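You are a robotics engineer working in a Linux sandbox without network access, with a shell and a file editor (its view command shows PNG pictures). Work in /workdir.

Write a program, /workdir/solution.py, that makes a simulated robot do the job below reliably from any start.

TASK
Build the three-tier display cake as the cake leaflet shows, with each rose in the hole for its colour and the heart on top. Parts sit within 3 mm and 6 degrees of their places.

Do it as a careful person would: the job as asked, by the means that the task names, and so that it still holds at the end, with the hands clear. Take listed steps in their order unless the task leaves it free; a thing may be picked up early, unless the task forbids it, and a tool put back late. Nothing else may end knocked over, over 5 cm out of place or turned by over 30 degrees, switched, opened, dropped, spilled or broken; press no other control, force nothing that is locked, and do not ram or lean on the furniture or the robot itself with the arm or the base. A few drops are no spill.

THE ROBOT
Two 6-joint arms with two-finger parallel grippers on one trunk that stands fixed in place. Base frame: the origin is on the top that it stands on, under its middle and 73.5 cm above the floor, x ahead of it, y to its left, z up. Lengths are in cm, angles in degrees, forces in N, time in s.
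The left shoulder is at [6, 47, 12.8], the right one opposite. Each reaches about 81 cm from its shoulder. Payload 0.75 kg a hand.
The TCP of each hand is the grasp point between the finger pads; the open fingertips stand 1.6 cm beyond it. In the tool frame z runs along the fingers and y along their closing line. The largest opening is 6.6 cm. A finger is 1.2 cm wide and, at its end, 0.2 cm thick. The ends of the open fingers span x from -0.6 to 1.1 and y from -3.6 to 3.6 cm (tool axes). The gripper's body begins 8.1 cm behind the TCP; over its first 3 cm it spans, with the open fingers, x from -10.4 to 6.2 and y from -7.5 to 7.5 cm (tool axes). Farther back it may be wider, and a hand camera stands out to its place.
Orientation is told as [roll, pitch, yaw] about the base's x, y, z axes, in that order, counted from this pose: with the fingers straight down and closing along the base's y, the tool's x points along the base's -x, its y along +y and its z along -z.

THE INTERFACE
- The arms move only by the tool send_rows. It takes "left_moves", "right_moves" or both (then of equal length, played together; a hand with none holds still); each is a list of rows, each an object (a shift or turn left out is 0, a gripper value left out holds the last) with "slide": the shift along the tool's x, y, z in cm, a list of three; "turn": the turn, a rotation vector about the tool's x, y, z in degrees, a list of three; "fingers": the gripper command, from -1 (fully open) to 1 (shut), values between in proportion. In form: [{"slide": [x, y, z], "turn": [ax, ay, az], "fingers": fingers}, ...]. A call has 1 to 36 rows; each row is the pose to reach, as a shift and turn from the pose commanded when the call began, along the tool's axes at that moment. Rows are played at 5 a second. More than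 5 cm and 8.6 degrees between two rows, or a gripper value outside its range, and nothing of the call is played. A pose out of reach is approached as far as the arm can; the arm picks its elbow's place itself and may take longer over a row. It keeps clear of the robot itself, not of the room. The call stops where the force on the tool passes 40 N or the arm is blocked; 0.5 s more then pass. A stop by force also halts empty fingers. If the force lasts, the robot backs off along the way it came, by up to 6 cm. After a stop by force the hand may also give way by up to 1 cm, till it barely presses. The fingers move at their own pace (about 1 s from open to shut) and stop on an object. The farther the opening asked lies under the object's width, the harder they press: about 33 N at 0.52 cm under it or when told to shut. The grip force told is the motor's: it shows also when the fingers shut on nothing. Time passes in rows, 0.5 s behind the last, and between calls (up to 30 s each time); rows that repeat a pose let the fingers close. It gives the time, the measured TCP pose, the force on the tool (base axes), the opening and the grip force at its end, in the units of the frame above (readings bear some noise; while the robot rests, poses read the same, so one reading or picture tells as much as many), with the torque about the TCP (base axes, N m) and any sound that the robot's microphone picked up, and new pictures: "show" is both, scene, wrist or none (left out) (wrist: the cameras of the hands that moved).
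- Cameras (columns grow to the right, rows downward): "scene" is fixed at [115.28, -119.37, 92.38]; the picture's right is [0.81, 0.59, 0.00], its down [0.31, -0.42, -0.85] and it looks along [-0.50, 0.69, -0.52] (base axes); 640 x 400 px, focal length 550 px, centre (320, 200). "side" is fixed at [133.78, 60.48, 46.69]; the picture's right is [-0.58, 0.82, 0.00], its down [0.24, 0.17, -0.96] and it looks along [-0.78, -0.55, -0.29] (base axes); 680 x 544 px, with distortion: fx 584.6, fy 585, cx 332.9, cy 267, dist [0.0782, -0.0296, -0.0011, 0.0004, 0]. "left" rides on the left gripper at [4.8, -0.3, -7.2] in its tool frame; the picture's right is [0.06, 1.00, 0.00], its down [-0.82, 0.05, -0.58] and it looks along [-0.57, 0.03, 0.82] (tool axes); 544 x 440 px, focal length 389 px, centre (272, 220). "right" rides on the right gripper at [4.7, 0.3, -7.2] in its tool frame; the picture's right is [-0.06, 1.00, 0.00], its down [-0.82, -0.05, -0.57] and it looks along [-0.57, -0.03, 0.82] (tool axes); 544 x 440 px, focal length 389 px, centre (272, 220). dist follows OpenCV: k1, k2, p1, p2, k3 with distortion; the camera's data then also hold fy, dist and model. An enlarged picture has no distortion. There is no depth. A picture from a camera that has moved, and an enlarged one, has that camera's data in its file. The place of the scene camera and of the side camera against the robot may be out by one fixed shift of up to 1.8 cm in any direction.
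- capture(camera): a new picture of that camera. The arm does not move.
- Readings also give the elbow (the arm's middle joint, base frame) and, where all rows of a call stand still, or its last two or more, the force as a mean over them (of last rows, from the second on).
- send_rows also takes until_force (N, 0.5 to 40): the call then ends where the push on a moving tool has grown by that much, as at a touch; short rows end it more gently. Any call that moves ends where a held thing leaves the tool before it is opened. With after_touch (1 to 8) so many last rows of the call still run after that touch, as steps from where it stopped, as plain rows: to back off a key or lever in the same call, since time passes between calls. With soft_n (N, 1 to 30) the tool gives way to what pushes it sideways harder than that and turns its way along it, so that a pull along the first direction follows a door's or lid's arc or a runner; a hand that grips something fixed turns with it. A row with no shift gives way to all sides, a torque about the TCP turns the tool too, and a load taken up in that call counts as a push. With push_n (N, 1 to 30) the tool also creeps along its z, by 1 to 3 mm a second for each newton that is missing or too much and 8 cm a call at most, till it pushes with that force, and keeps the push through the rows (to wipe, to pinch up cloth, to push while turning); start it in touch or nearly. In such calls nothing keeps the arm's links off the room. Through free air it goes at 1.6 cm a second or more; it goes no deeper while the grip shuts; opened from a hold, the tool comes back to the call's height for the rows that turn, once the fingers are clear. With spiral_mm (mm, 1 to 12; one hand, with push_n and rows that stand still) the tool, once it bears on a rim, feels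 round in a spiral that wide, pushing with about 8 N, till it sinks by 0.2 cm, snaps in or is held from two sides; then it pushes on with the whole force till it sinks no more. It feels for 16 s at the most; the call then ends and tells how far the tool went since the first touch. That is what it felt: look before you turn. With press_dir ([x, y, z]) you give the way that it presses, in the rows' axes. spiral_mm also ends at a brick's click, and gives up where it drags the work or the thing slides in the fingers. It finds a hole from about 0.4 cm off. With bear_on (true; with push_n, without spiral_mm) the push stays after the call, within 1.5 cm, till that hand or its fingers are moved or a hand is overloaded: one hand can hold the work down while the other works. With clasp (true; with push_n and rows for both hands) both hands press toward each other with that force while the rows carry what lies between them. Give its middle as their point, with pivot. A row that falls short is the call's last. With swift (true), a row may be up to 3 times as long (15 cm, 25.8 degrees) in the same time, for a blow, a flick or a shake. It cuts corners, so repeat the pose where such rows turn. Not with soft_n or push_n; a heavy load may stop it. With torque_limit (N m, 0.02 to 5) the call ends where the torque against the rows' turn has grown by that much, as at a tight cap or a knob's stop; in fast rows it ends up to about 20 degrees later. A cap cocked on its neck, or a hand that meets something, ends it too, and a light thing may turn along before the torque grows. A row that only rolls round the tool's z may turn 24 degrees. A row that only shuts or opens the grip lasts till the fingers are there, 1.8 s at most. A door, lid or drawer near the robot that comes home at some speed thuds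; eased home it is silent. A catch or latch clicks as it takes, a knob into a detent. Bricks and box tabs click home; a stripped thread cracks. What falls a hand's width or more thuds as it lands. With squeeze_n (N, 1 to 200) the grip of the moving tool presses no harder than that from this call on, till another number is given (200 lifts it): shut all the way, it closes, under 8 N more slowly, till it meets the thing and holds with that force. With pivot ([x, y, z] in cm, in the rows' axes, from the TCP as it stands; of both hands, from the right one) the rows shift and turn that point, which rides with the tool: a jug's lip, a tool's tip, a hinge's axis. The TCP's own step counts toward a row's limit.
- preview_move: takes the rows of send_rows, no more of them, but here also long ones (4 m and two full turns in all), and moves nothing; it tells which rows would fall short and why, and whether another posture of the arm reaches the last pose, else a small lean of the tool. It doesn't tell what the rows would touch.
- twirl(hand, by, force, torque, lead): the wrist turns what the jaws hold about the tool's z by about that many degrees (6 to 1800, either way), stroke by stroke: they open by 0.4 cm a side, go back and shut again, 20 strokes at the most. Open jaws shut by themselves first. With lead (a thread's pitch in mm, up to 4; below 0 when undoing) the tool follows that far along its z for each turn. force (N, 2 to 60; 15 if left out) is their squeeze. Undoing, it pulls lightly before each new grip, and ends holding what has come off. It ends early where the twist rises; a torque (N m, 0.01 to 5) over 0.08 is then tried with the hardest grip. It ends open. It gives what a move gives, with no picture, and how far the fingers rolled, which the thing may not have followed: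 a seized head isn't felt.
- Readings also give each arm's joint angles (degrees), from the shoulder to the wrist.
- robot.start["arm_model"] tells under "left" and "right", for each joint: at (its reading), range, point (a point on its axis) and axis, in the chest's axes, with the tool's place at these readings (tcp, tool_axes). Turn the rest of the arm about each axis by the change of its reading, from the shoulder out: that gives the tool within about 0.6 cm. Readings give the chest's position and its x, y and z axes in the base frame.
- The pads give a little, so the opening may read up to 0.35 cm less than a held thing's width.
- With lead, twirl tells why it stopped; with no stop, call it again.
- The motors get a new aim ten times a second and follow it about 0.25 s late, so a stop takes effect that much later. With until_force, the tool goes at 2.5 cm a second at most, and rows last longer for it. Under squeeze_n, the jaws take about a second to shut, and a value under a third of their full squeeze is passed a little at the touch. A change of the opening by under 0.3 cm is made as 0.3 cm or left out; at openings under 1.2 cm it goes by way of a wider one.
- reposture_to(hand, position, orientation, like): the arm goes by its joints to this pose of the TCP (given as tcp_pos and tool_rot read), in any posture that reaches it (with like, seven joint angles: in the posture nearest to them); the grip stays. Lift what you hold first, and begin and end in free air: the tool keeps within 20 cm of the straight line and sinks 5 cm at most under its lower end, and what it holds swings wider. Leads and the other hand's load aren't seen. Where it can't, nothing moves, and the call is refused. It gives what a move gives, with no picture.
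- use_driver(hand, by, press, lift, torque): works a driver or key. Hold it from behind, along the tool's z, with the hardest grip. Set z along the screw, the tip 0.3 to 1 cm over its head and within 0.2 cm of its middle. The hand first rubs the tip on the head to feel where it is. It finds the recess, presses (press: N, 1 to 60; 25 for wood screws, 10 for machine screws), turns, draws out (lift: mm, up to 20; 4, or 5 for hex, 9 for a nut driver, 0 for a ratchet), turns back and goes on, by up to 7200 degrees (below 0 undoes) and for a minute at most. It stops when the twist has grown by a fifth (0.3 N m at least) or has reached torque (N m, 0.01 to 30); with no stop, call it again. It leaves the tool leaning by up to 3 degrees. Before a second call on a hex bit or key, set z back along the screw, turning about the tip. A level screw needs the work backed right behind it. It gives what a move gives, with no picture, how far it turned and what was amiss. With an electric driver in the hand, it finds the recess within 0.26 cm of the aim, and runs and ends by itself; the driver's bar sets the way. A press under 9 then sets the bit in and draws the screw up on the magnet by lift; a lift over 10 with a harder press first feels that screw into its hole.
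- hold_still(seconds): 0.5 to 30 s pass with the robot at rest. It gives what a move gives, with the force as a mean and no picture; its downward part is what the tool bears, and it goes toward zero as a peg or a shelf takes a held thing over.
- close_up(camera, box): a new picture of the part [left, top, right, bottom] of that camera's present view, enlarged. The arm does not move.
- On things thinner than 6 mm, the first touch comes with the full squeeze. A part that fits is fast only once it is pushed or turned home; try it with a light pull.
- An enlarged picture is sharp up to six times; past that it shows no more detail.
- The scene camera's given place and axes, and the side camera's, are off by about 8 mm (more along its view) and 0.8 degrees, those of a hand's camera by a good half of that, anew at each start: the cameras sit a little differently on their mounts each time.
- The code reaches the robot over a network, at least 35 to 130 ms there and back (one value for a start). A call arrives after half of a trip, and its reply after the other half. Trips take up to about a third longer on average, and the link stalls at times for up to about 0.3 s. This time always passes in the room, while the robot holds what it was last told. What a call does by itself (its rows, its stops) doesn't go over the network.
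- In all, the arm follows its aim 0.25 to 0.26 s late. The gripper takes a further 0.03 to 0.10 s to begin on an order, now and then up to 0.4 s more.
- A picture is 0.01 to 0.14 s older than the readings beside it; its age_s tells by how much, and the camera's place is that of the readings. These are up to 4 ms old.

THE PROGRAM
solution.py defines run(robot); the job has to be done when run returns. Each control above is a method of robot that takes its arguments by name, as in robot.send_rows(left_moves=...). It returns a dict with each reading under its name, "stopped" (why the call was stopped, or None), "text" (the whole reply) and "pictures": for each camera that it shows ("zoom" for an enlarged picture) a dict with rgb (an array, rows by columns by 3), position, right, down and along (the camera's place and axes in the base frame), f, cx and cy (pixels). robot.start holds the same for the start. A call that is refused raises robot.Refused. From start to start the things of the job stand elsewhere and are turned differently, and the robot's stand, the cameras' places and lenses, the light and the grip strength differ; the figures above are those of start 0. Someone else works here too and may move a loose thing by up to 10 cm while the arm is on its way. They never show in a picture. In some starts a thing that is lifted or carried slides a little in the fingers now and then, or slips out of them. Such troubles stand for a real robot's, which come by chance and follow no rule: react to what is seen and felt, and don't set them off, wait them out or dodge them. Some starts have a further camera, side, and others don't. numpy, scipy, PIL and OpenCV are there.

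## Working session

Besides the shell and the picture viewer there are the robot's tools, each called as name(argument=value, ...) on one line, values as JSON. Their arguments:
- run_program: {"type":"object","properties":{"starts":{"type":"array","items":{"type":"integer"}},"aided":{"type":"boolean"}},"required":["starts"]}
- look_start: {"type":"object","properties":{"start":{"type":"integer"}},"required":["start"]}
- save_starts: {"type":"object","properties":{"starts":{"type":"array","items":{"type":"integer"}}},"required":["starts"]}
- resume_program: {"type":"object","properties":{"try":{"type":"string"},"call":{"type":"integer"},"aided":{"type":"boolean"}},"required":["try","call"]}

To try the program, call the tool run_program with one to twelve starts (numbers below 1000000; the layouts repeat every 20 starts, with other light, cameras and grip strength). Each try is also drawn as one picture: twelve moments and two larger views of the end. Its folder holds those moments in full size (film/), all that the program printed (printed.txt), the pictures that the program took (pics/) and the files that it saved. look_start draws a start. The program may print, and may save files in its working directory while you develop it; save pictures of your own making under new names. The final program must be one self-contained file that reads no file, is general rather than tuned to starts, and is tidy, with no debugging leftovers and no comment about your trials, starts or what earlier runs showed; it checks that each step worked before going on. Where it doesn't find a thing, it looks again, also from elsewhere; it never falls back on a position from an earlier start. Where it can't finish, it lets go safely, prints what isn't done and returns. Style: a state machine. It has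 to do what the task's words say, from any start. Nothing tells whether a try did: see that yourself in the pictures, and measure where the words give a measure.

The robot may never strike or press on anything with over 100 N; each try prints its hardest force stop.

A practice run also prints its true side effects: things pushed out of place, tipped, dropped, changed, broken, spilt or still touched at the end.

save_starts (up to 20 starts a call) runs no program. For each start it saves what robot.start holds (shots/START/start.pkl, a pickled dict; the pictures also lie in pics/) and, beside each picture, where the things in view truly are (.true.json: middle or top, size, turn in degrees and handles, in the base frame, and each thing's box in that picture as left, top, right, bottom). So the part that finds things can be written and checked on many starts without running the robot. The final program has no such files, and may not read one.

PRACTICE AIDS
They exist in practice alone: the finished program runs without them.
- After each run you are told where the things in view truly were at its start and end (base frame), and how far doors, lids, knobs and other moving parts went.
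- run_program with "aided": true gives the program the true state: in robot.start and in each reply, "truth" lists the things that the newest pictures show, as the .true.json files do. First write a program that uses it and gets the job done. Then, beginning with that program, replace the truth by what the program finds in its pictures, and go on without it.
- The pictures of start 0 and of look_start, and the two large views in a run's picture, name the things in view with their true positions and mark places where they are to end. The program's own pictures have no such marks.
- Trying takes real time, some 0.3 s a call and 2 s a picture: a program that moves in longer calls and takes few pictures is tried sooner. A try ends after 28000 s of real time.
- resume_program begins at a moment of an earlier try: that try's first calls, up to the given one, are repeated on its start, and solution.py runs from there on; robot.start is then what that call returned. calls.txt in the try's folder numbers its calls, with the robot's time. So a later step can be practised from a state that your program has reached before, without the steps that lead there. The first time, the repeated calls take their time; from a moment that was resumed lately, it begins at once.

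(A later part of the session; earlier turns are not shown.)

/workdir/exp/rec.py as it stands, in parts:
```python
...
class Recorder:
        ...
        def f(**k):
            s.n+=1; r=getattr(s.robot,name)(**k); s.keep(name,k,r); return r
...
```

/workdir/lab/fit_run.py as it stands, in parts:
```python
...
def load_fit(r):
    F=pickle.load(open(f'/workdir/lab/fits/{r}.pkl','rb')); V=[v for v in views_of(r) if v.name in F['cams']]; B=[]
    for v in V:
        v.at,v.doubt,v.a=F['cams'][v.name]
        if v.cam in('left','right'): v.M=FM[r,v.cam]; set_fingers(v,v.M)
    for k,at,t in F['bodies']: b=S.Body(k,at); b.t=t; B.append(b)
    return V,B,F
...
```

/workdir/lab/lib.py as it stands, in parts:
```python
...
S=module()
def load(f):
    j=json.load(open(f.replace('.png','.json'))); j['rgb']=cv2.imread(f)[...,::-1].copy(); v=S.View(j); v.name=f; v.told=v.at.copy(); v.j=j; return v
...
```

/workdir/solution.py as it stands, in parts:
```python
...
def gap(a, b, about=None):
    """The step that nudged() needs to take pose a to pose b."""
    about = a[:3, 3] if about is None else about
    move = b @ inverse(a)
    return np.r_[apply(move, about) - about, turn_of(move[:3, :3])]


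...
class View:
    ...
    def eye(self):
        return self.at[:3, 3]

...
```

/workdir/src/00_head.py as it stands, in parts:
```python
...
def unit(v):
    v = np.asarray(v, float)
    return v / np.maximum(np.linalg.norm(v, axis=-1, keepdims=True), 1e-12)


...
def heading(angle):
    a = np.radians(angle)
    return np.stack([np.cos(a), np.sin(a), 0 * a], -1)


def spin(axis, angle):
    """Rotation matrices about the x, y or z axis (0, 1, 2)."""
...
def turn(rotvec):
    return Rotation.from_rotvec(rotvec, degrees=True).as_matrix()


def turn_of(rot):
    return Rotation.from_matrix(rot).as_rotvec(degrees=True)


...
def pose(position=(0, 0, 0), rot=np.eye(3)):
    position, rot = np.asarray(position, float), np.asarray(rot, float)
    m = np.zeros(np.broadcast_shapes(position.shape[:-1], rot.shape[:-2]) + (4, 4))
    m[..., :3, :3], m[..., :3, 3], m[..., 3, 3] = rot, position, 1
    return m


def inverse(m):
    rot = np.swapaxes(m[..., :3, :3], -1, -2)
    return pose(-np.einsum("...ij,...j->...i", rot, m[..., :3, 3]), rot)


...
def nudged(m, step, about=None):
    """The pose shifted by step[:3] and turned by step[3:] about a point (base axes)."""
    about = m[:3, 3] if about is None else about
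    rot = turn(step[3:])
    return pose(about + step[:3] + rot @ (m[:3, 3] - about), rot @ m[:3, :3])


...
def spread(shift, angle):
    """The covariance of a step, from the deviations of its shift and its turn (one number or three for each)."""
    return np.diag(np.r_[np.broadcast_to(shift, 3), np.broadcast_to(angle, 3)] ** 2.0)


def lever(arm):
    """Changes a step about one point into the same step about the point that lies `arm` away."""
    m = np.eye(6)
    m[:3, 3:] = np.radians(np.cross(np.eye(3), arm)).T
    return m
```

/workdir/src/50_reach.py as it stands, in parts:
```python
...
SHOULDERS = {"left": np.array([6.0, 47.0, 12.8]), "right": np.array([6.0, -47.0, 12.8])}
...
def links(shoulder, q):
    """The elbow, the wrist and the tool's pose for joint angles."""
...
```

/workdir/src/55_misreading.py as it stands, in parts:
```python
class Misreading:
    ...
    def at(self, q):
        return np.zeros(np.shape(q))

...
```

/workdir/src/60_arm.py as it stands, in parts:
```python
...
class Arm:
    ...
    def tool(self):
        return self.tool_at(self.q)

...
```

View /workdir/v/c1a.png

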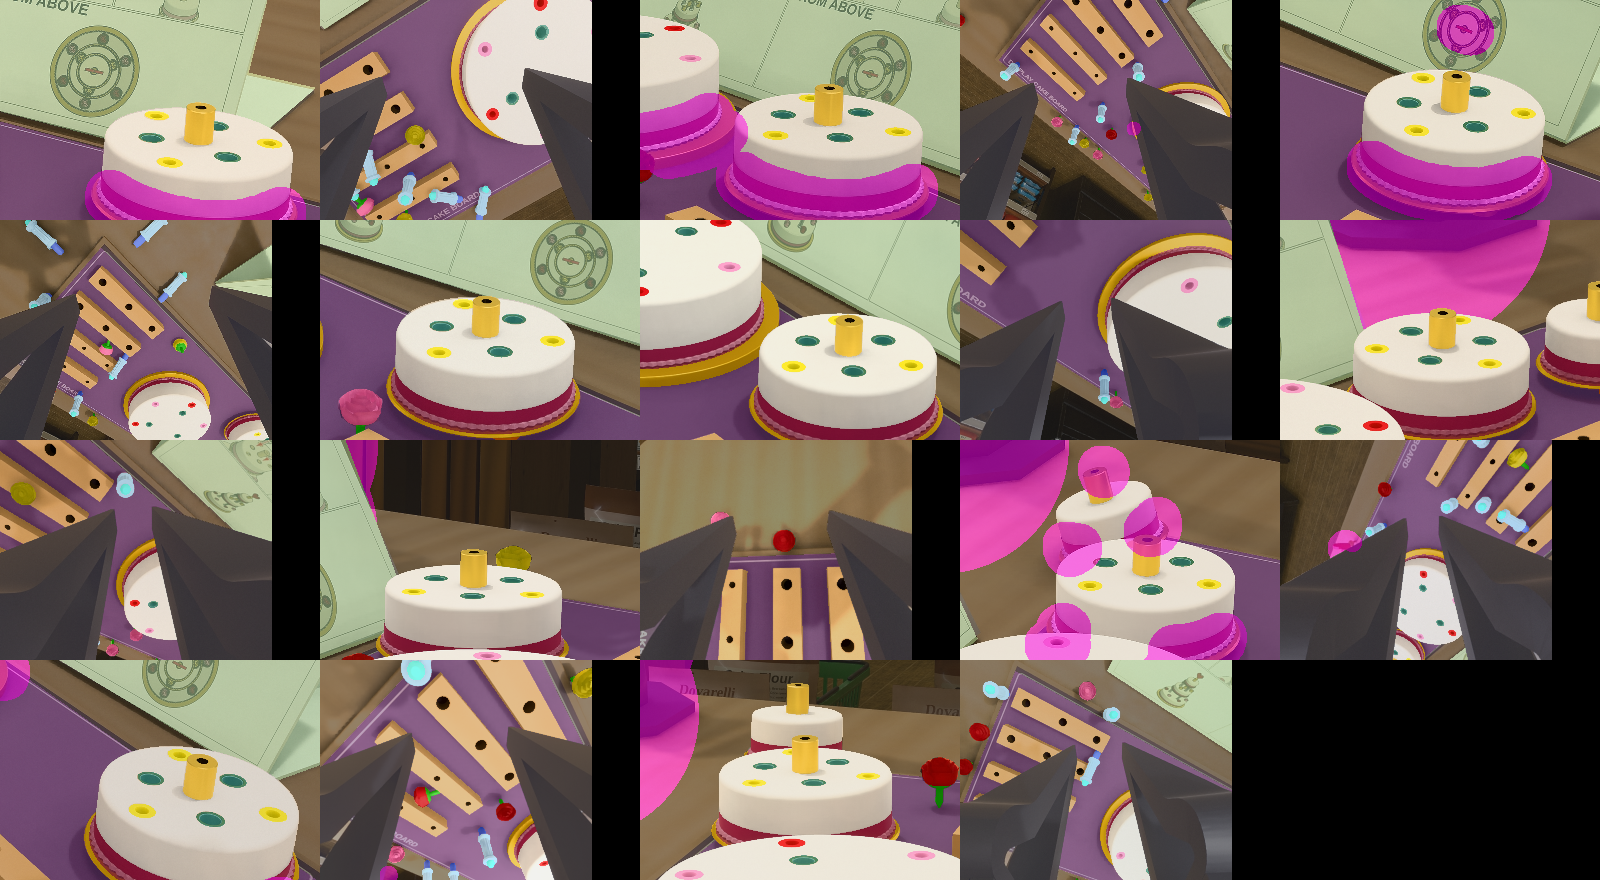

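```bash
cd /workdir && (nohup python3 lab/train.py v1 9000 0.02 v0 'c1?' v0:0.3 > net/v1.log 2>&1 &); cat > lab/e1.py <<'EOF'
from fit_run import *
D=[]
for r in COLLECTED:
    V,B,F=load_fit(r)
    for side in('left','right'):
        H=[v for v in V if v.cam==side and F['raw'][v.name]>.6 and v.a>.3]
        if not H: continue
        q=np.array([v.q for v in H]); e=np.array([S.gap(v.tool,v.at@S.inverse(v.M)) for v in H]); C=np.array([(lambda L:L@v.doubt@L.T)(S.lever(v.tool[:3,3]-v.eye)) for v in H])
        D.append(dict(r=r,side=side,q=q,e=e,C=C,tool=np.array([v.tool for v in H]),i=[v.i for v in H]))
        print(r[9:],side,len(H),e.mean(0),e.std(0))
pickle.dump(D,open('/workdir/lab/err.pkl','wb'))
print(np.median(np.sqrt(np.concatenate([np.einsum('nii->ni',d['C']) for d in D])),0))
d=D[1]; print(np.column_stack([d['tool'][:,:3,3].round(),d['q'].round(),d['e']]))
EOF
python3 lab/e1.py
```

```text
0 left 17 [ 0.29  0.3  -0.1   3.82  0.84  0.41] [0.3  0.3  0.3  0.39 1.26 0.71]
0 right 21 [ 0.09  0.04  0.03  0.74 -0.23 -0.59] [0.09 0.13 0.12 0.17 0.19 0.37]
1 left 16 [ 0.28  0.02 -0.34  4.24 -1.54 -1.26] [0.28 0.29 0.3  0.31 0.78 0.88]
1 right 21 [ 0.08  0.05 -0.06 -0.41 -0.29  0.67] [0.11 0.12 0.08 0.18 0.3  0.11]
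10 left 17 [ 0.13 -0.19  0.04  3.28 -1.26  1.24] [0.25 0.17 0.36 0.69 1.33 0.56]
10 right 20 [ 0.15 -0.17 -0.05  0.34  1.72 -1.13] [0.13 0.19 0.2  0.56 0.42 0.62]
22 left 18 [ 0.25  0.05 -0.03  3.04 -0.21 -0.92] [0.26 0.13 0.26 0.26 1.15 0.6 ]
26 left 17 [ 0.02 -0.06 -0.21  3.8  -1.15 -0.96] [0.32 0.24 0.39 0.56 1.41 0.75]
26 right 20 [-0.03  0.19 -0.06 -1.84 -0.61 -1.46] [0.15 0.19 0.17 0.65 1.   0.45]
27 left 17 [-0.1  -0.15  0.02  1.5  -0.85 -0.73] [0.11 0.08 0.14 0.29 0.36 0.31]
27 right 21 [ 0.13  0.15 -0.02 -2.12 -0.95  0.24] [0.18 0.21 0.22 0.41 0.78 0.58]
3 left 17 [-0.14  0.05  0.03 -2.03  0.68 -2.2 ] [0.14 0.22 0.2  0.99 1.02 0.53]
3 right 17 [ 0.17 -0.12  0.06  0.94  0.72  1.13] [0.12 0.13 0.18 0.67 0.87 0.54]
4 left 16 [-0.06  0.01  0.15 -0.75  1.07 -1.66] [0.11 0.13 0.1  0.49 0.59 0.38]
4 right 20 [-0.04  0.26  0.02 -2.31 -1.07 -3.58] [0.26 0.26 0.44 1.86 1.79 1.21]
5 left 19 [ 0.03  0.06 -0.26  3.88  0.08 -0.87] [0.31 0.15 0.37 0.43 1.16 0.99]
5 right 20 [-0.09  0.34  0.1   1.1  -1.85  2.37] [0.24 0.27 0.16 0.62 0.63 0.57]
8 left 16 [ 0.07 -0.17 -0.12  0.03 -1.53 -1.86] [0.12 0.11 0.1  0.48 0.63 0.64]
8 right 22 [ 0.09 -0.12 -0.01 -2.02  1.73  1.39] [0.19 0.36 0.21 0.82 0.68 1.14]
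9 left 21 [-0.07 -0.12  0.02 -0.41  0.11  4.43] [0.09 0.11 0.1  1.01 1.48 0.37]
9 right 16 [ 0.13 -0.03 -0.23 -2.62 -0.71 -0.11] [0.37 0.24 0.34 0.48 0.83 0.78]
11 left 21 [ 0.    0.02 -0.01 -1.48  1.22  2.27] [0.13 0.19 0.2  0.47 0.39 0.27]
11 right 22 [-0.02  0.03  0.01  0.75  0.69 -3.36] [0.17 0.1  0.12 0.65 1.11 0.56]
12 left 23 [-0.07 -0.27 -0.04 -0.04 -2.29 -3.18] [0.12 0.23 0.16 0.76 1.04 0.97]
12 right 21 [-0.02  0.21 -0.03 -0.86 -1.4   2.06] [0.17 0.13 0.12 0.43 0.47 0.34]
13 left 19 [ 0.02 -0.43 -0.16  1.13 -2.29  2.52] [0.12 0.21 0.25 0.98 0.81 0.53]
13 right 18 [ 0.08 -0.07 -0.16 -0.32  1.26 -1.33] [0.12 0.2  0.11 0.67 0.46 0.51]
14 left 16 [ 0.07  0.07  0.03 -0.05  0.01  1.09] [0.11 0.09 0.07 0.24 0.46 0.15]
14 right 21 [-0.08  0.37 -0.19 -3.48 -3.44  3.97] [0.44 0.35 0.5  1.01 1.52 1.06]
15 left 14 [-0.15 -0.26 -0.11  4.41 -1.76 -2.42] [0.24 0.26 0.37 0.31 0.73 0.94]
15 right 23 [ 0.31 -0.29  0.29  2.67  0.77  1.24] [0.24 0.3  0.34 0.92 1.58 0.91]
16 left 17 [ 0.05  0.05  0.15 -2.43  2.04  1.6 ] [0.15 0.17 0.33 0.59 0.56 0.32]
16 right 20 [ 0.14 -0.02 -0.06 -3.03  0.14  3.65] [0.26 0.15 0.27 0.69 1.2  0.79]
17 left 18 [ 0.12  0.1   0.08 -1.85  1.88  2.17] [0.15 0.17 0.26 0.58 0.51 0.63]
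17 right 18 [-0.04  0.38 -0.02 -2.05 -2.03  4.05] [0.24 0.32 0.29 0.76 1.27 0.35]
18 left 18 [-0.1  -0.18  0.14 -0.65 -0.17  3.25] [0.12 0.12 0.1  0.76 0.93 0.21]
18 right 22 [-0.1   0.52  0.05 -0.46 -3.06  2.69] [0.23 0.4  0.31 1.08 0.98 0.78]
19 left 18 [ 0.01 -0.05 -0.04  0.14 -1.09 -0.89] [0.05 0.08 0.09 0.34 0.26 0.27]
19 right 21 [-0.06  0.1   0.08  2.03  0.2  -1.98] [0.18 0.15 0.19 0.42 0.58 0.35]
[0.02 0.02 0.02 0.06 0.07 0.03]
[[  45.    -47.     22.     -0.      3.     88.     -0.     84.      0.      0.23    0.05    0.05    0.93   -0.6    -0.25]
 [  45.    -47.     22.     -0.      3.     88.     -0.     84.      0.      0.17    0.15    0.11    0.61   -0.71   -0.29]
 [  45.    -47.     22.     -0.      3.     88.     -0.     84.      0.      0.25    0.03    0.05    0.94   -0.53   -0.22]
 [  41.    -11.     21.     37.     34.     45.     22.    104.     67.      0.11    0.05   -0.09    0.81   -0.25   -0.5 ]
 [  41.    -22.     18.     41.     21.     72.    -11.     97.    100.     -0.02   -0.08   -0.14    0.7    -0.27   -0.07]
 [  44.    -18.     25.     24.     35.     40.     37.    115.     80.      0.07    0.02    0.03    0.87   -0.31   -0.71]
 [  48.    -18.     20.     26.     35.     46.     22.    102.     37.      0.18    0.06    0.04    0.97   -0.2    -0.57]
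 [  30.    -25.     29.     40.    -12.     91.      3.     90.    -11.     -0.04    0.29   -0.02    0.73    0.08   -0.15]
 [  37.    -29.     23.     38.     -1.     93.    -16.     87.    -33.     -0.08    0.24   -0.23    0.75   -0.04   -0.1 ]
 [  33.    -28.     25.     34.     -2.     88.      1.     98.    -20.     -0.01    0.26   -0.13    0.81   -0.12   -0.26]
 [  44.    -37.     24.     15.      1.     87.     -0.     83.    -30.      0.09    0.19   -0.01    0.98   -0.29   -0.27]
 [  46.     -8.     16.     33.     34.     59.     33.     78.    -56.      0.11    0.12    0.17    0.68   -0.03   -0.68]
 [  45.    -13.     13.     31.     19.     91.     35.     51.    -74.      0.13   -0.06    0.13    0.6    -0.08   -0.92]
 [  44.    -22.     14.     18.     16.     92.     37.     71.    -51.      0.17    0.06    0.11    0.75   -0.26   -0.99]
 [  39.    -34.      8.      5.     -1.    128.     44.     46.    -61.      0.14   -0.13    0.13    0.38   -0.19   -1.34]
 [  42.    -33.      7.     17.     11.    106.      7.     64.     -5.      0.12    0.04    0.03    0.79   -0.28   -0.87]
 [  42.    -26.     11.     34.      7.    106.     -8.     55.     -6.      0.02    0.08    0.01    0.91   -0.02   -0.46]
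 [  40.    -35.     14.     17.     -4.    112.      5.     64.     15.      0.12    0.03    0.02    0.83   -0.3    -0.67]
 [  32.    -12.     14.     45.     20.     82.     18.     85.    119.      0.04   -0.12   -0.1     0.6    -0.05   -0.85]
 [  52.    -41.      9.     -6.     11.    115.     61.     39.   -107.      0.06   -0.22    0.16    0.39   -0.11   -1.32]
 [  64.    -30.     11.      6.     39.     63.     35.     60.   -149.      0.05   -0.14    0.31    0.55   -0.21   -0.94]]
```

```bash
cd /workdir && cat > lab/e2.py <<'EOF'
from lib import *
D=pickle.load(open('/workdir/lab/err.pkl','rb'))
def axes(q):
    w=S.spin(2,q[:,0]); f=w@S.spin(1,q[:,1]+q[:,2]); a=f@S.spin(2,q[:,3]); b=a@S.spin(1,q[:,4])
    up=(w@S.spin(1,q[:,1]))[...,2]
    return np.stack([w[...,2],w[...,1],w[...,1],f[...,2],a[...,1],b[...,2],up],-1)  # n,3,7
def feats(d,names):
    q=d['q']; R=d['tool'][:,:3,:3]; n=len(q); A=axes(q); w=S.spin(2,q[:,0]); f=w@S.spin(1,q[:,1]+q[:,2]); p=d['tool'][:,:3,3]-S.SHOULDERS[d['side']]
    F=dict(base=np.tile(np.eye(3),(n,1,1)),tool=R,joints=A[...,[0,1,3,4,5]],waist=w,fore=f,up=A[...,6:],
      px=np.eye(3)*p[:,0,None,None],py=np.eye(3)*p[:,1,None,None],pz=np.eye(3)*p[:,2,None,None],j0=A[...,:1],j1=A[...,1:2],j3=A[...,3:4],j4=A[...,4:5],j5=A[...,5:6])
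    return np.concatenate([F[k] for k in names],2)
def test(names,part):
    res=[]
    for d in D:
        X=feats(d,names); y=d['e'][:,part]; n=len(y); XX=X.reshape(3*n,-1); H=XX@np.linalg.solve(XX.T@XX+1e-3*np.eye(XX.shape[1]),XX.T); r=(y.ravel()-H@y.ravel()).reshape(n,3)
        res+=[np.linalg.solve(np.eye(3)-H[3*i:3*i+3,3*i:3*i+3],r[i]) for i in range(n)]
    res=np.array(res); print(names,'loo rms',np.sqrt((res**2).mean(0)),'med',np.median(np.abs(res),0))
if __name__=='__main__':
  for part in(slice(3,6),slice(0,3)):
    for names in(['base'],['tool'],['waist'],['fore'],['joints'],['base','tool'],['waist','tool'],['fore','tool'],['joints','tool'],['joints','base'],['joints','up'],['joints','base','tool'],['joints','base','tool','waist','fore'],['base','tool','px','py','pz']): test(names,part)
    print()
EOF
python3 lab/e2.py
```

```text
['base'] loo rms [0.74 1.01 0.69] med [0.41 0.55 0.35]
['tool'] loo rms [1.61 1.32 0.79] med [0.85 0.74 0.34]
['waist'] loo rms [0.61 0.75 0.69] med [0.29 0.32 0.35]
['fore'] loo rms [0.73 0.8  0.53] med [0.3  0.36 0.27]
['joints'] loo rms [0.17 0.2  0.09] med [0.09 0.1  0.06]
['base', 'tool'] loo rms [0.54 0.71 0.58] med [0.31 0.35 0.29]
['waist', 'tool'] loo rms [0.23 0.25 0.59] med [0.12 0.12 0.29]
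['fore', 'tool'] loo rms [0.24 0.25 0.38] med [0.13 0.12 0.16]
['joints', 'tool'] loo rms [0.16 0.2  0.09] med [0.09 0.1  0.06]
['joints', 'base'] loo rms [0.16 0.19 0.09] med [0.08 0.09 0.06]
['joints', 'up'] loo rms [0.17 0.2  0.09] med [0.09 0.1  0.06]
['joints', 'base', 'tool'] loo rms [0.15 0.19 0.09] med [0.08 0.08 0.05]
['joints', 'base', 'tool', 'waist', 'fore'] loo rms [0.15 0.19 0.09] med [0.08 0.08 0.05]
['base', 'tool', 'px', 'py', 'pz'] loo rms [0.35 0.32 0.44] med [0.17 0.16 0.19]

['base'] loo rms [0.22 0.23 0.26] med [0.12 0.13 0.14]
['tool'] loo rms [0.22 0.24 0.27] med [0.1  0.13 0.13]
['waist'] loo rms [0.22 0.23 0.26] med [0.12 0.13 0.14]
['fore'] loo rms [0.22 0.23 0.26] med [0.11 0.13 0.15]
['joints'] loo rms [0.2  0.21 0.15] med [0.11 0.12 0.07]
['base', 'tool'] loo rms [0.21 0.2  0.25] med [0.1  0.11 0.12]
['waist', 'tool'] loo rms [0.21 0.21 0.25] med [0.1  0.12 0.12]
['fore', 'tool'] loo rms [0.21 0.21 0.25] med [0.1  0.11 0.13]
['joints', 'tool'] loo rms [0.17 0.2  0.14] med [0.09 0.11 0.07]
['joints', 'base'] loo rms [0.18 0.16 0.16] med [0.1  0.09 0.08]
['joints', 'up'] loo rms [0.19 0.21 0.15] med [0.11 0.12 0.08]
['joints', 'base', 'tool'] loo rms [0.14 0.14 0.15] med [0.07 0.07 0.07]
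['joints', 'base', 'tool', 'waist', 'fore'] loo rms [0.14 0.14 0.15] med [0.07 0.06 0.07]
['base', 'tool', 'px', 'py', 'pz'] loo rms [0.18 0.15 0.22] med [0.08 0.07 0.1 ]
```

```bash
cd /workdir && cat > lab/e3.py <<'EOF'
from e2 import *
def jac(d):
    q=d['q']; sh=S.SHOULDERS[d['side']]; el,wr_,T=S.links(sh,q); A=axes(q); tcp=T[:,:3,3]; P=[sh+0*el,sh+0*el,el,wr_,wr_,wr_]
    J=np.stack([np.concatenate([np.radians(np.cross(A[...,j],tcp-P[j])),A[...,j]],1) for j in range(6)],-1)
    R=T[:,:3,:3]; Z=np.zeros_like(R); I=Z+np.eye(3); n=len(q)
    grav=lambda j:np.cross(tcp-P[j],[0,0,-1.])[:,None,:]@A[...,j:j+1]/50
    return dict(J=J,ts=np.concatenate([R,Z],1),tr=np.concatenate([Z,R],1),bs=np.concatenate([I,Z],1),br=np.concatenate([np.radians(np.stack([np.cross(a,tcp-sh) for a in np.eye(3)],-1)),I],1),
      g=np.concatenate([J[...,j:j+1]*grav(j) for j in(1,2,3,4)],2),Jp=np.concatenate([J[:,:3],0*J[:,3:]],1),ln=np.stack([np.concatenate([S.unit(el-sh),0*el],1),np.concatenate([S.unit(wr_-el),0*el],1)],-1))
def fit(names,show=False):
    res=[]; W=[]
    for d in D:
        F=jac(d); X=np.concatenate([F[k] for k in names],2); n=len(X); Lw=np.linalg.inv(np.linalg.cholesky(d['C']*2+S.spread(.02,.04)))
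        XX=(Lw@X).reshape(6*n,-1); y=(Lw@d['e'][...,None]).ravel(); K=np.linalg.solve(XX.T@XX+.3*np.eye(XX.shape[1]),XX.T); w=K@y; H=XX@K; r=(y-XX@w).reshape(n,6); W.append(w)
        res+=[np.linalg.solve(Lw[i],np.linalg.solve(np.eye(6)-H[6*i:6*i+6,6*i:6*i+6],r[i])) for i in range(n)]
    res=np.array(res); W=np.array(W); print(names,'loo rms',np.sqrt((res**2).mean(0)).round(3),'med',np.median(np.abs(res),0).round(3))
    if show: print(' mean',W.mean(0)); print(' sd  ',W.std(0))
    return W
if __name__=='__main__':
    np.set_printoptions(precision=3)
    for names in(['J'],['J','ts'],['J','bs'],['J','ts','tr'],['J','ts','tr','bs'],['J','ts','tr','g'],['J','ts','tr','bs','g'],['J','ts','tr','bs','br','g','ln'],['J','Jp','ts','tr']): W=fit(names,True)
    np.set_printoptions(precision=2); print(fit(['J','ts','tr'])[:12])
EOF
python3 lab/e3.py
```

```text
['J'] loo rms [0.171 0.168 0.117 0.237 0.285 0.14 ] med [0.106 0.102 0.072 0.159 0.162 0.085]
 mean [-0.013  0.216 -0.299  0.099  0.136 -0.325]
 sd   [0.956 0.605 0.842 2.373 1.361 2.289]
['J', 'ts'] loo rms [0.148 0.143 0.106 0.222 0.278 0.127] med [0.087 0.075 0.059 0.145 0.148 0.078]
 mean [-0.014  0.075 -0.116  0.102  0.107 -0.329 -0.169 -0.004  0.019]
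 sd   [0.927 0.543 0.815 2.396 1.382 2.296 0.059 0.063 0.077]
['J', 'bs'] loo rms [0.121 0.102 0.086 0.178 0.225 0.095] med [0.07  0.064 0.054 0.1   0.121 0.058]
 mean [ 0.041  0.099 -0.166  0.105  0.132 -0.289  0.017 -0.044 -0.009]
 sd   [0.712 0.231 0.369 2.438 1.227 2.294 0.416 0.286 0.1  ]
['J', 'ts', 'tr'] loo rms [0.142 0.146 0.102 0.225 0.276 0.129] med [0.081 0.075 0.058 0.119 0.147 0.075]
 mean [-0.011  0.076 -0.117  0.091  0.105 -0.164 -0.167 -0.01   0.017 -0.031  0.002 -0.164]
 sd   [0.913 0.486 0.741 2.366 1.306 1.145 0.079 0.068 0.071 0.115 0.181 1.145]
['J', 'ts', 'tr', 'bs'] loo rms [0.073 0.066 0.074 0.166 0.216 0.085] med [0.033 0.029 0.037 0.084 0.109 0.048]
 mean [ 0.031  0.003 -0.092  0.099  0.153 -0.148 -0.152  0.003 -0.023 -0.027 -0.019 -0.148 -0.001 -0.046 -0.076]
 sd   [0.707 0.175 0.317 2.437 1.219 1.151 0.023 0.03  0.038 0.089 0.076 1.151 0.41  0.258 0.087]
['J', 'ts', 'tr', 'g'] loo rms [0.13  0.15  0.088 0.243 0.268 0.123] med [0.075 0.077 0.049 0.135 0.142 0.073]
 mean [-0.01   0.018 -0.282  0.089  0.128 -0.165 -0.171 -0.009  0.053 -0.028  0.01  -0.165  0.012  0.262  0.262 -0.108]
 sd   [0.909 0.919 1.327 2.361 1.307 1.143 0.077 0.061 0.096 0.122 0.167 1.143 0.404 1.016 0.71  1.018]
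['J', 'ts', 'tr', 'bs', 'g'] loo rms [0.073 0.067 0.075 0.17  0.215 0.086] med [0.035 0.03  0.037 0.084 0.104 0.047]
 mean [ 0.032 -0.163 -0.029  0.101  0.146 -0.148 -0.158  0.002 -0.011 -0.024 -0.006 -0.148  0.02  -0.049 -0.085  0.109 -0.007  0.108  0.001]
 sd   [0.714 0.237 0.421 2.421 1.217 1.148 0.025 0.028 0.058 0.084 0.081 1.148 0.407 0.254 0.094 0.155 0.222 0.306 0.333]
['J', 'ts', 'tr', 'bs', 'br', 'g', 'ln'] loo rms [0.067 0.061 0.065 0.144 0.193 0.08 ] med [0.025 0.025 0.026 0.063 0.077 0.042]
 mean [ 0.018  0.002 -0.072  0.088  0.142 -0.147 -0.154  0.003 -0.014 -0.012 -0.016 -0.147  0.013 -0.044 -0.074  0.032 -0.114  0.018  0.011  0.014  0.075 -0.057 -0.018 -0.006]
 sd   [0.353 0.301 0.352 2.349 1.222 1.149 0.015 0.014 0.035 0.105 0.048 1.149 0.412 0.235 0.09  0.184 0.254 0.353 0.106 0.195 0.178 0.225 0.031 0.041]
['J', 'Jp', 'ts', 'tr'] loo rms [0.13  0.131 0.103 0.161 0.213 0.093] med [0.067 0.069 0.058 0.086 0.103 0.054]
 mean [ 0.036  0.027 -0.104  0.112  0.128 -0.146 -0.044  0.087 -0.045 -0.064  0.034  0.    -0.159 -0.006  0.005 -0.028 -0.005 -0.146]
 sd   [0.708 0.269 0.28  2.469 1.24  1.148 0.336 0.151 0.391 0.442 0.445 0.    0.043 0.042 0.107 0.109 0.074 1.148]
['J', 'ts', 'tr'] loo rms [0.14 0.15 0.1  0.23 0.28 0.13] med [0.08 0.07 0.06 0.12 0.15 0.07]
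[[-0.92  0.8  -1.23  3.27  2.31 -0.89 -0.37 -0.03  0.06 -0.02  0.2  -0.89]
 [-0.24 -0.33  0.6   0.71 -0.82  0.04 -0.16 -0.01 -0.03 -0.08 -0.03  0.04]
 [-1.44  0.63 -0.69  4.44  0.55 -0.19 -0.23 -0.11  0.06 -0.04  0.35 -0.19]
 [ 0.17  0.02 -0.01 -0.49  0.01 -0.27 -0.19  0.01  0.03 -0.07  0.02 -0.27]
 [-1.31 -0.01  0.24  3.53 -0.48 -1.2  -0.25 -0.01 -0.07  0.07  0.21 -1.2 ]
 [-0.42  0.43 -0.81  0.6   1.68  0.49 -0.24 -0.03  0.1  -0.16  0.24  0.49]
 [-0.89  0.67 -0.85  2.95  1.09 -0.04 -0.23 -0.07  0.07  0.05  0.19 -0.04]
 [-1.52  0.44 -0.83  4.06  0.92 -0.27 -0.19 -0.08  0.15  0.04  0.02 -0.27]
 [ 0.89  0.15 -0.17 -2.14 -0.07  1.29 -0.2   0.04  0.01 -0.    0.1   1.29]
 [-0.63 -0.21  0.27  1.59 -0.24  0.13 -0.18 -0.03  0.04  0.09  0.02  0.13]
 [ 1.02  0.3  -0.49 -2.46  0.11  0.5  -0.13  0.06  0.04  0.04 -0.05  0.5 ]
 [ 1.11 -0.5   0.65 -2.85 -0.57  1.71 -0.11 -0.01 -0.12 -0.11 -0.24  1.71]]
```

```bash
cd /workdir && cat > lab/e4.py <<'EOF'
from lib import *
from scipy.optimize import least_squares
D=pickle.load(open('/workdir/lab/err.pkl','rb'))
def model(d,w):
    q=d['q']; sh=S.SHOULDERS[d['side']]; el,wr_,T=S.links(sh,q); p=T[:,:3,3]
    out=S.heading(q[:,0]); g=np.zeros_like(q); g[:,1]=w[18]*((p-sh)*out).sum(1)/50; g[:,2]=w[19]*((p-el)*out).sum(1)/50; g[:,4]=w[20]*((p-wr_)*out).sum(1)/50
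    return S.pose(sh+w[6:9],S.turn(w[15:18]))@S.links(np.zeros(3),q+w[:6]+g)[2]@S.pose(w[9:12],S.turn(w[12:15]))
def gaps(A,B): return np.column_stack([B[:,:3,3]-A[:,:3,3],S.turn_of(B[:,:3,:3]@A[:,:3,:3].transpose(0,2,1))])
def fit(sig,name):
    res=[]; W=[]; sig=np.array(sig,float)+1e-5; mu=np.zeros(21); mu[9]=-.15
    for d in D:
        true=np.array([S.nudged(T,e) for T,e in zip(d['tool'],d['e'])]); n=len(true); Lw=np.linalg.inv(np.linalg.cholesky(d['C']*2+S.spread(.02,.04)))
        f=lambda x:np.r_[(Lw@gaps(model(d,mu+x*sig),true)[...,None]).ravel(),x]
        s=least_squares(f,np.zeros(21)); J=s.jac; H=J@np.linalg.solve(J.T@J,J.T); r=s.fun[:6*n].reshape(n,6); W.append(mu+s.x*sig)
        res+=[np.linalg.solve(Lw[i],np.linalg.solve(np.eye(6)-H[6*i:6*i+6,6*i:6*i+6],r[i])) for i in range(n) if np.trace(d['C'][i][:3,:3])<.002]
    res=np.array(res); W=np.array(W); print(name,len(res),'loo rms',np.sqrt((res**2).mean(0)),'med',np.median(np.abs(res),0)); print('  mean',W.mean(0).round(2)); print('  sd  ',W.std(0).round(2)); return W
np.set_printoptions(precision=3)
b=[1,.5,.5,2.5,1.5,2.5,1,1,.3,.1,.1,.1,.2,.2,0]
W=fit(b+[0]*6,'plain'); fit(b+[.3,.3,0,0,0,0],'base tilt'); fit(b+[0,0,0,.5,.5,.5],'flex'); fit(b+[.3,.3,0,.5,.5,.5],'both')
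print(np.corrcoef(W[:,:9].T).round(1)); print(W[:10,:9])
EOF
python3 lab/e4.py; cat net/v1.log
```

```text
plain 401 loo rms [0.044 0.039 0.052 0.119 0.162 0.066] med [0.026 0.024 0.03  0.067 0.092 0.04 ]
  mean [ 0.03 -0.   -0.08  0.1   0.16 -0.3   0.   -0.05 -0.07 -0.15  0.   -0.01 -0.03 -0.02 -0.   -0.   -0.    0.    0.    0.    0.  ]
  sd   [0.71 0.17 0.32 2.43 1.23 2.3  0.41 0.26 0.08 0.02 0.03 0.03 0.09 0.07 0.   0.   0.   0.   0.   0.   0.  ]
base tilt 401 loo rms [0.034 0.031 0.037 0.083 0.131 0.061] med [0.02  0.02  0.02  0.052 0.06  0.039]
  mean [ 0.03  0.   -0.05  0.09  0.16 -0.3   0.   -0.04 -0.09 -0.15  0.    0.   -0.01 -0.02  0.    0.02 -0.1   0.    0.   -0.   -0.  ]
  sd   [0.71 0.24 0.31 2.35 1.23 2.29 0.41 0.23 0.07 0.01 0.01 0.02 0.1  0.04 0.   0.18 0.24 0.   0.   0.   0.  ]
flex 401 loo rms [0.044 0.038 0.053 0.12  0.16  0.066] med [0.026 0.023 0.03  0.069 0.09  0.039]
  mean [ 0.03 -0.15 -0.01  0.1   0.15 -0.3   0.02 -0.05 -0.1  -0.16  0.   -0.01 -0.03 -0.01 -0.    0.   -0.    0.    0.1  -0.02 -0.02]
  sd   [0.72 0.2  0.36 2.43 1.23 2.3  0.41 0.26 0.09 0.02 0.02 0.04 0.09 0.08 0.   0.   0.   0.   0.14 0.15 0.24]
both 401 loo rms [0.035 0.031 0.037 0.085 0.133 0.061] med [0.02  0.02  0.021 0.054 0.062 0.037]
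  mean [ 0.03 -0.03 -0.03  0.09  0.16 -0.3   0.01 -0.04 -0.09 -0.16  0.   -0.   -0.01 -0.02 -0.    0.02 -0.1   0.    0.02 -0.02 -0.02]
  sd   [0.71 0.25 0.3  2.35 1.23 2.29 0.41 0.23 0.08 0.02 0.01 0.03 0.1  0.04 0.   0.18 0.24 0.   0.06 0.11 0.18]
[[ 1.   0.1 -0.3 -1.  -0.1  0.1 -0.1  0.9 -0.2]
 [ 0.1  1.  -0.7 -0.1  0.2  0.1  0.   0.1 -0.1]
 [-0.3 -0.7  1.   0.4 -0.2 -0.1  0.1 -0.5  0.6]
 [-1.  -0.1  0.4  1.   0.1 -0.1  0.1 -0.9  0.2]
 [-0.1  0.2 -0.2  0.1  1.   0.2  0.9 -0.   0. ]
 [ 0.1  0.1 -0.1 -0.1  0.2  1.   0.1  0.  -0.1]
 [-0.1  0.   0.1  0.1  0.9  0.1  1.  -0.1  0.3]
 [ 0.9  0.1 -0.5 -0.9 -0.   0.  -0.1  1.  -0.2]
 [-0.2 -0.1  0.6  0.2  0.  -0.1  0.3 -0.2  1. ]]
[[-1.013 -0.007  0.061  3.354  2.24  -1.76   0.727 -0.331  0.005]
 [-0.195 -0.27   0.582  0.723 -0.858  0.106 -0.002 -0.07   0.064]
 [-1.261  0.139  0.029  4.589  0.677 -0.236  0.233 -0.511 -0.058]
 [ 0.176 -0.129  0.123 -0.521  0.029 -0.523  0.074  0.063 -0.06 ]
 [-0.987 -0.033  0.228  3.692 -0.225 -2.126 -0.014 -0.418 -0.007]
 [-0.128  0.031 -0.125  0.667  1.74   1.25   0.559 -0.111 -0.034]
 [-0.862  0.166 -0.009  2.957  1.019 -0.028  0.37  -0.237 -0.021]
 [-1.245  0.165 -0.488  4.084  0.979 -0.254  0.05  -0.362 -0.178]
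 [ 0.742  0.163 -0.213 -2.191  0.007  2.459 -0.066  0.155 -0.053]
 [-0.34  -0.135  0.181  1.717 -0.224  0.507 -0.182 -0.297 -0.029]]
1136 pictures
20 loss 0.4996 t 8
250 loss 0.7288 t 63
```

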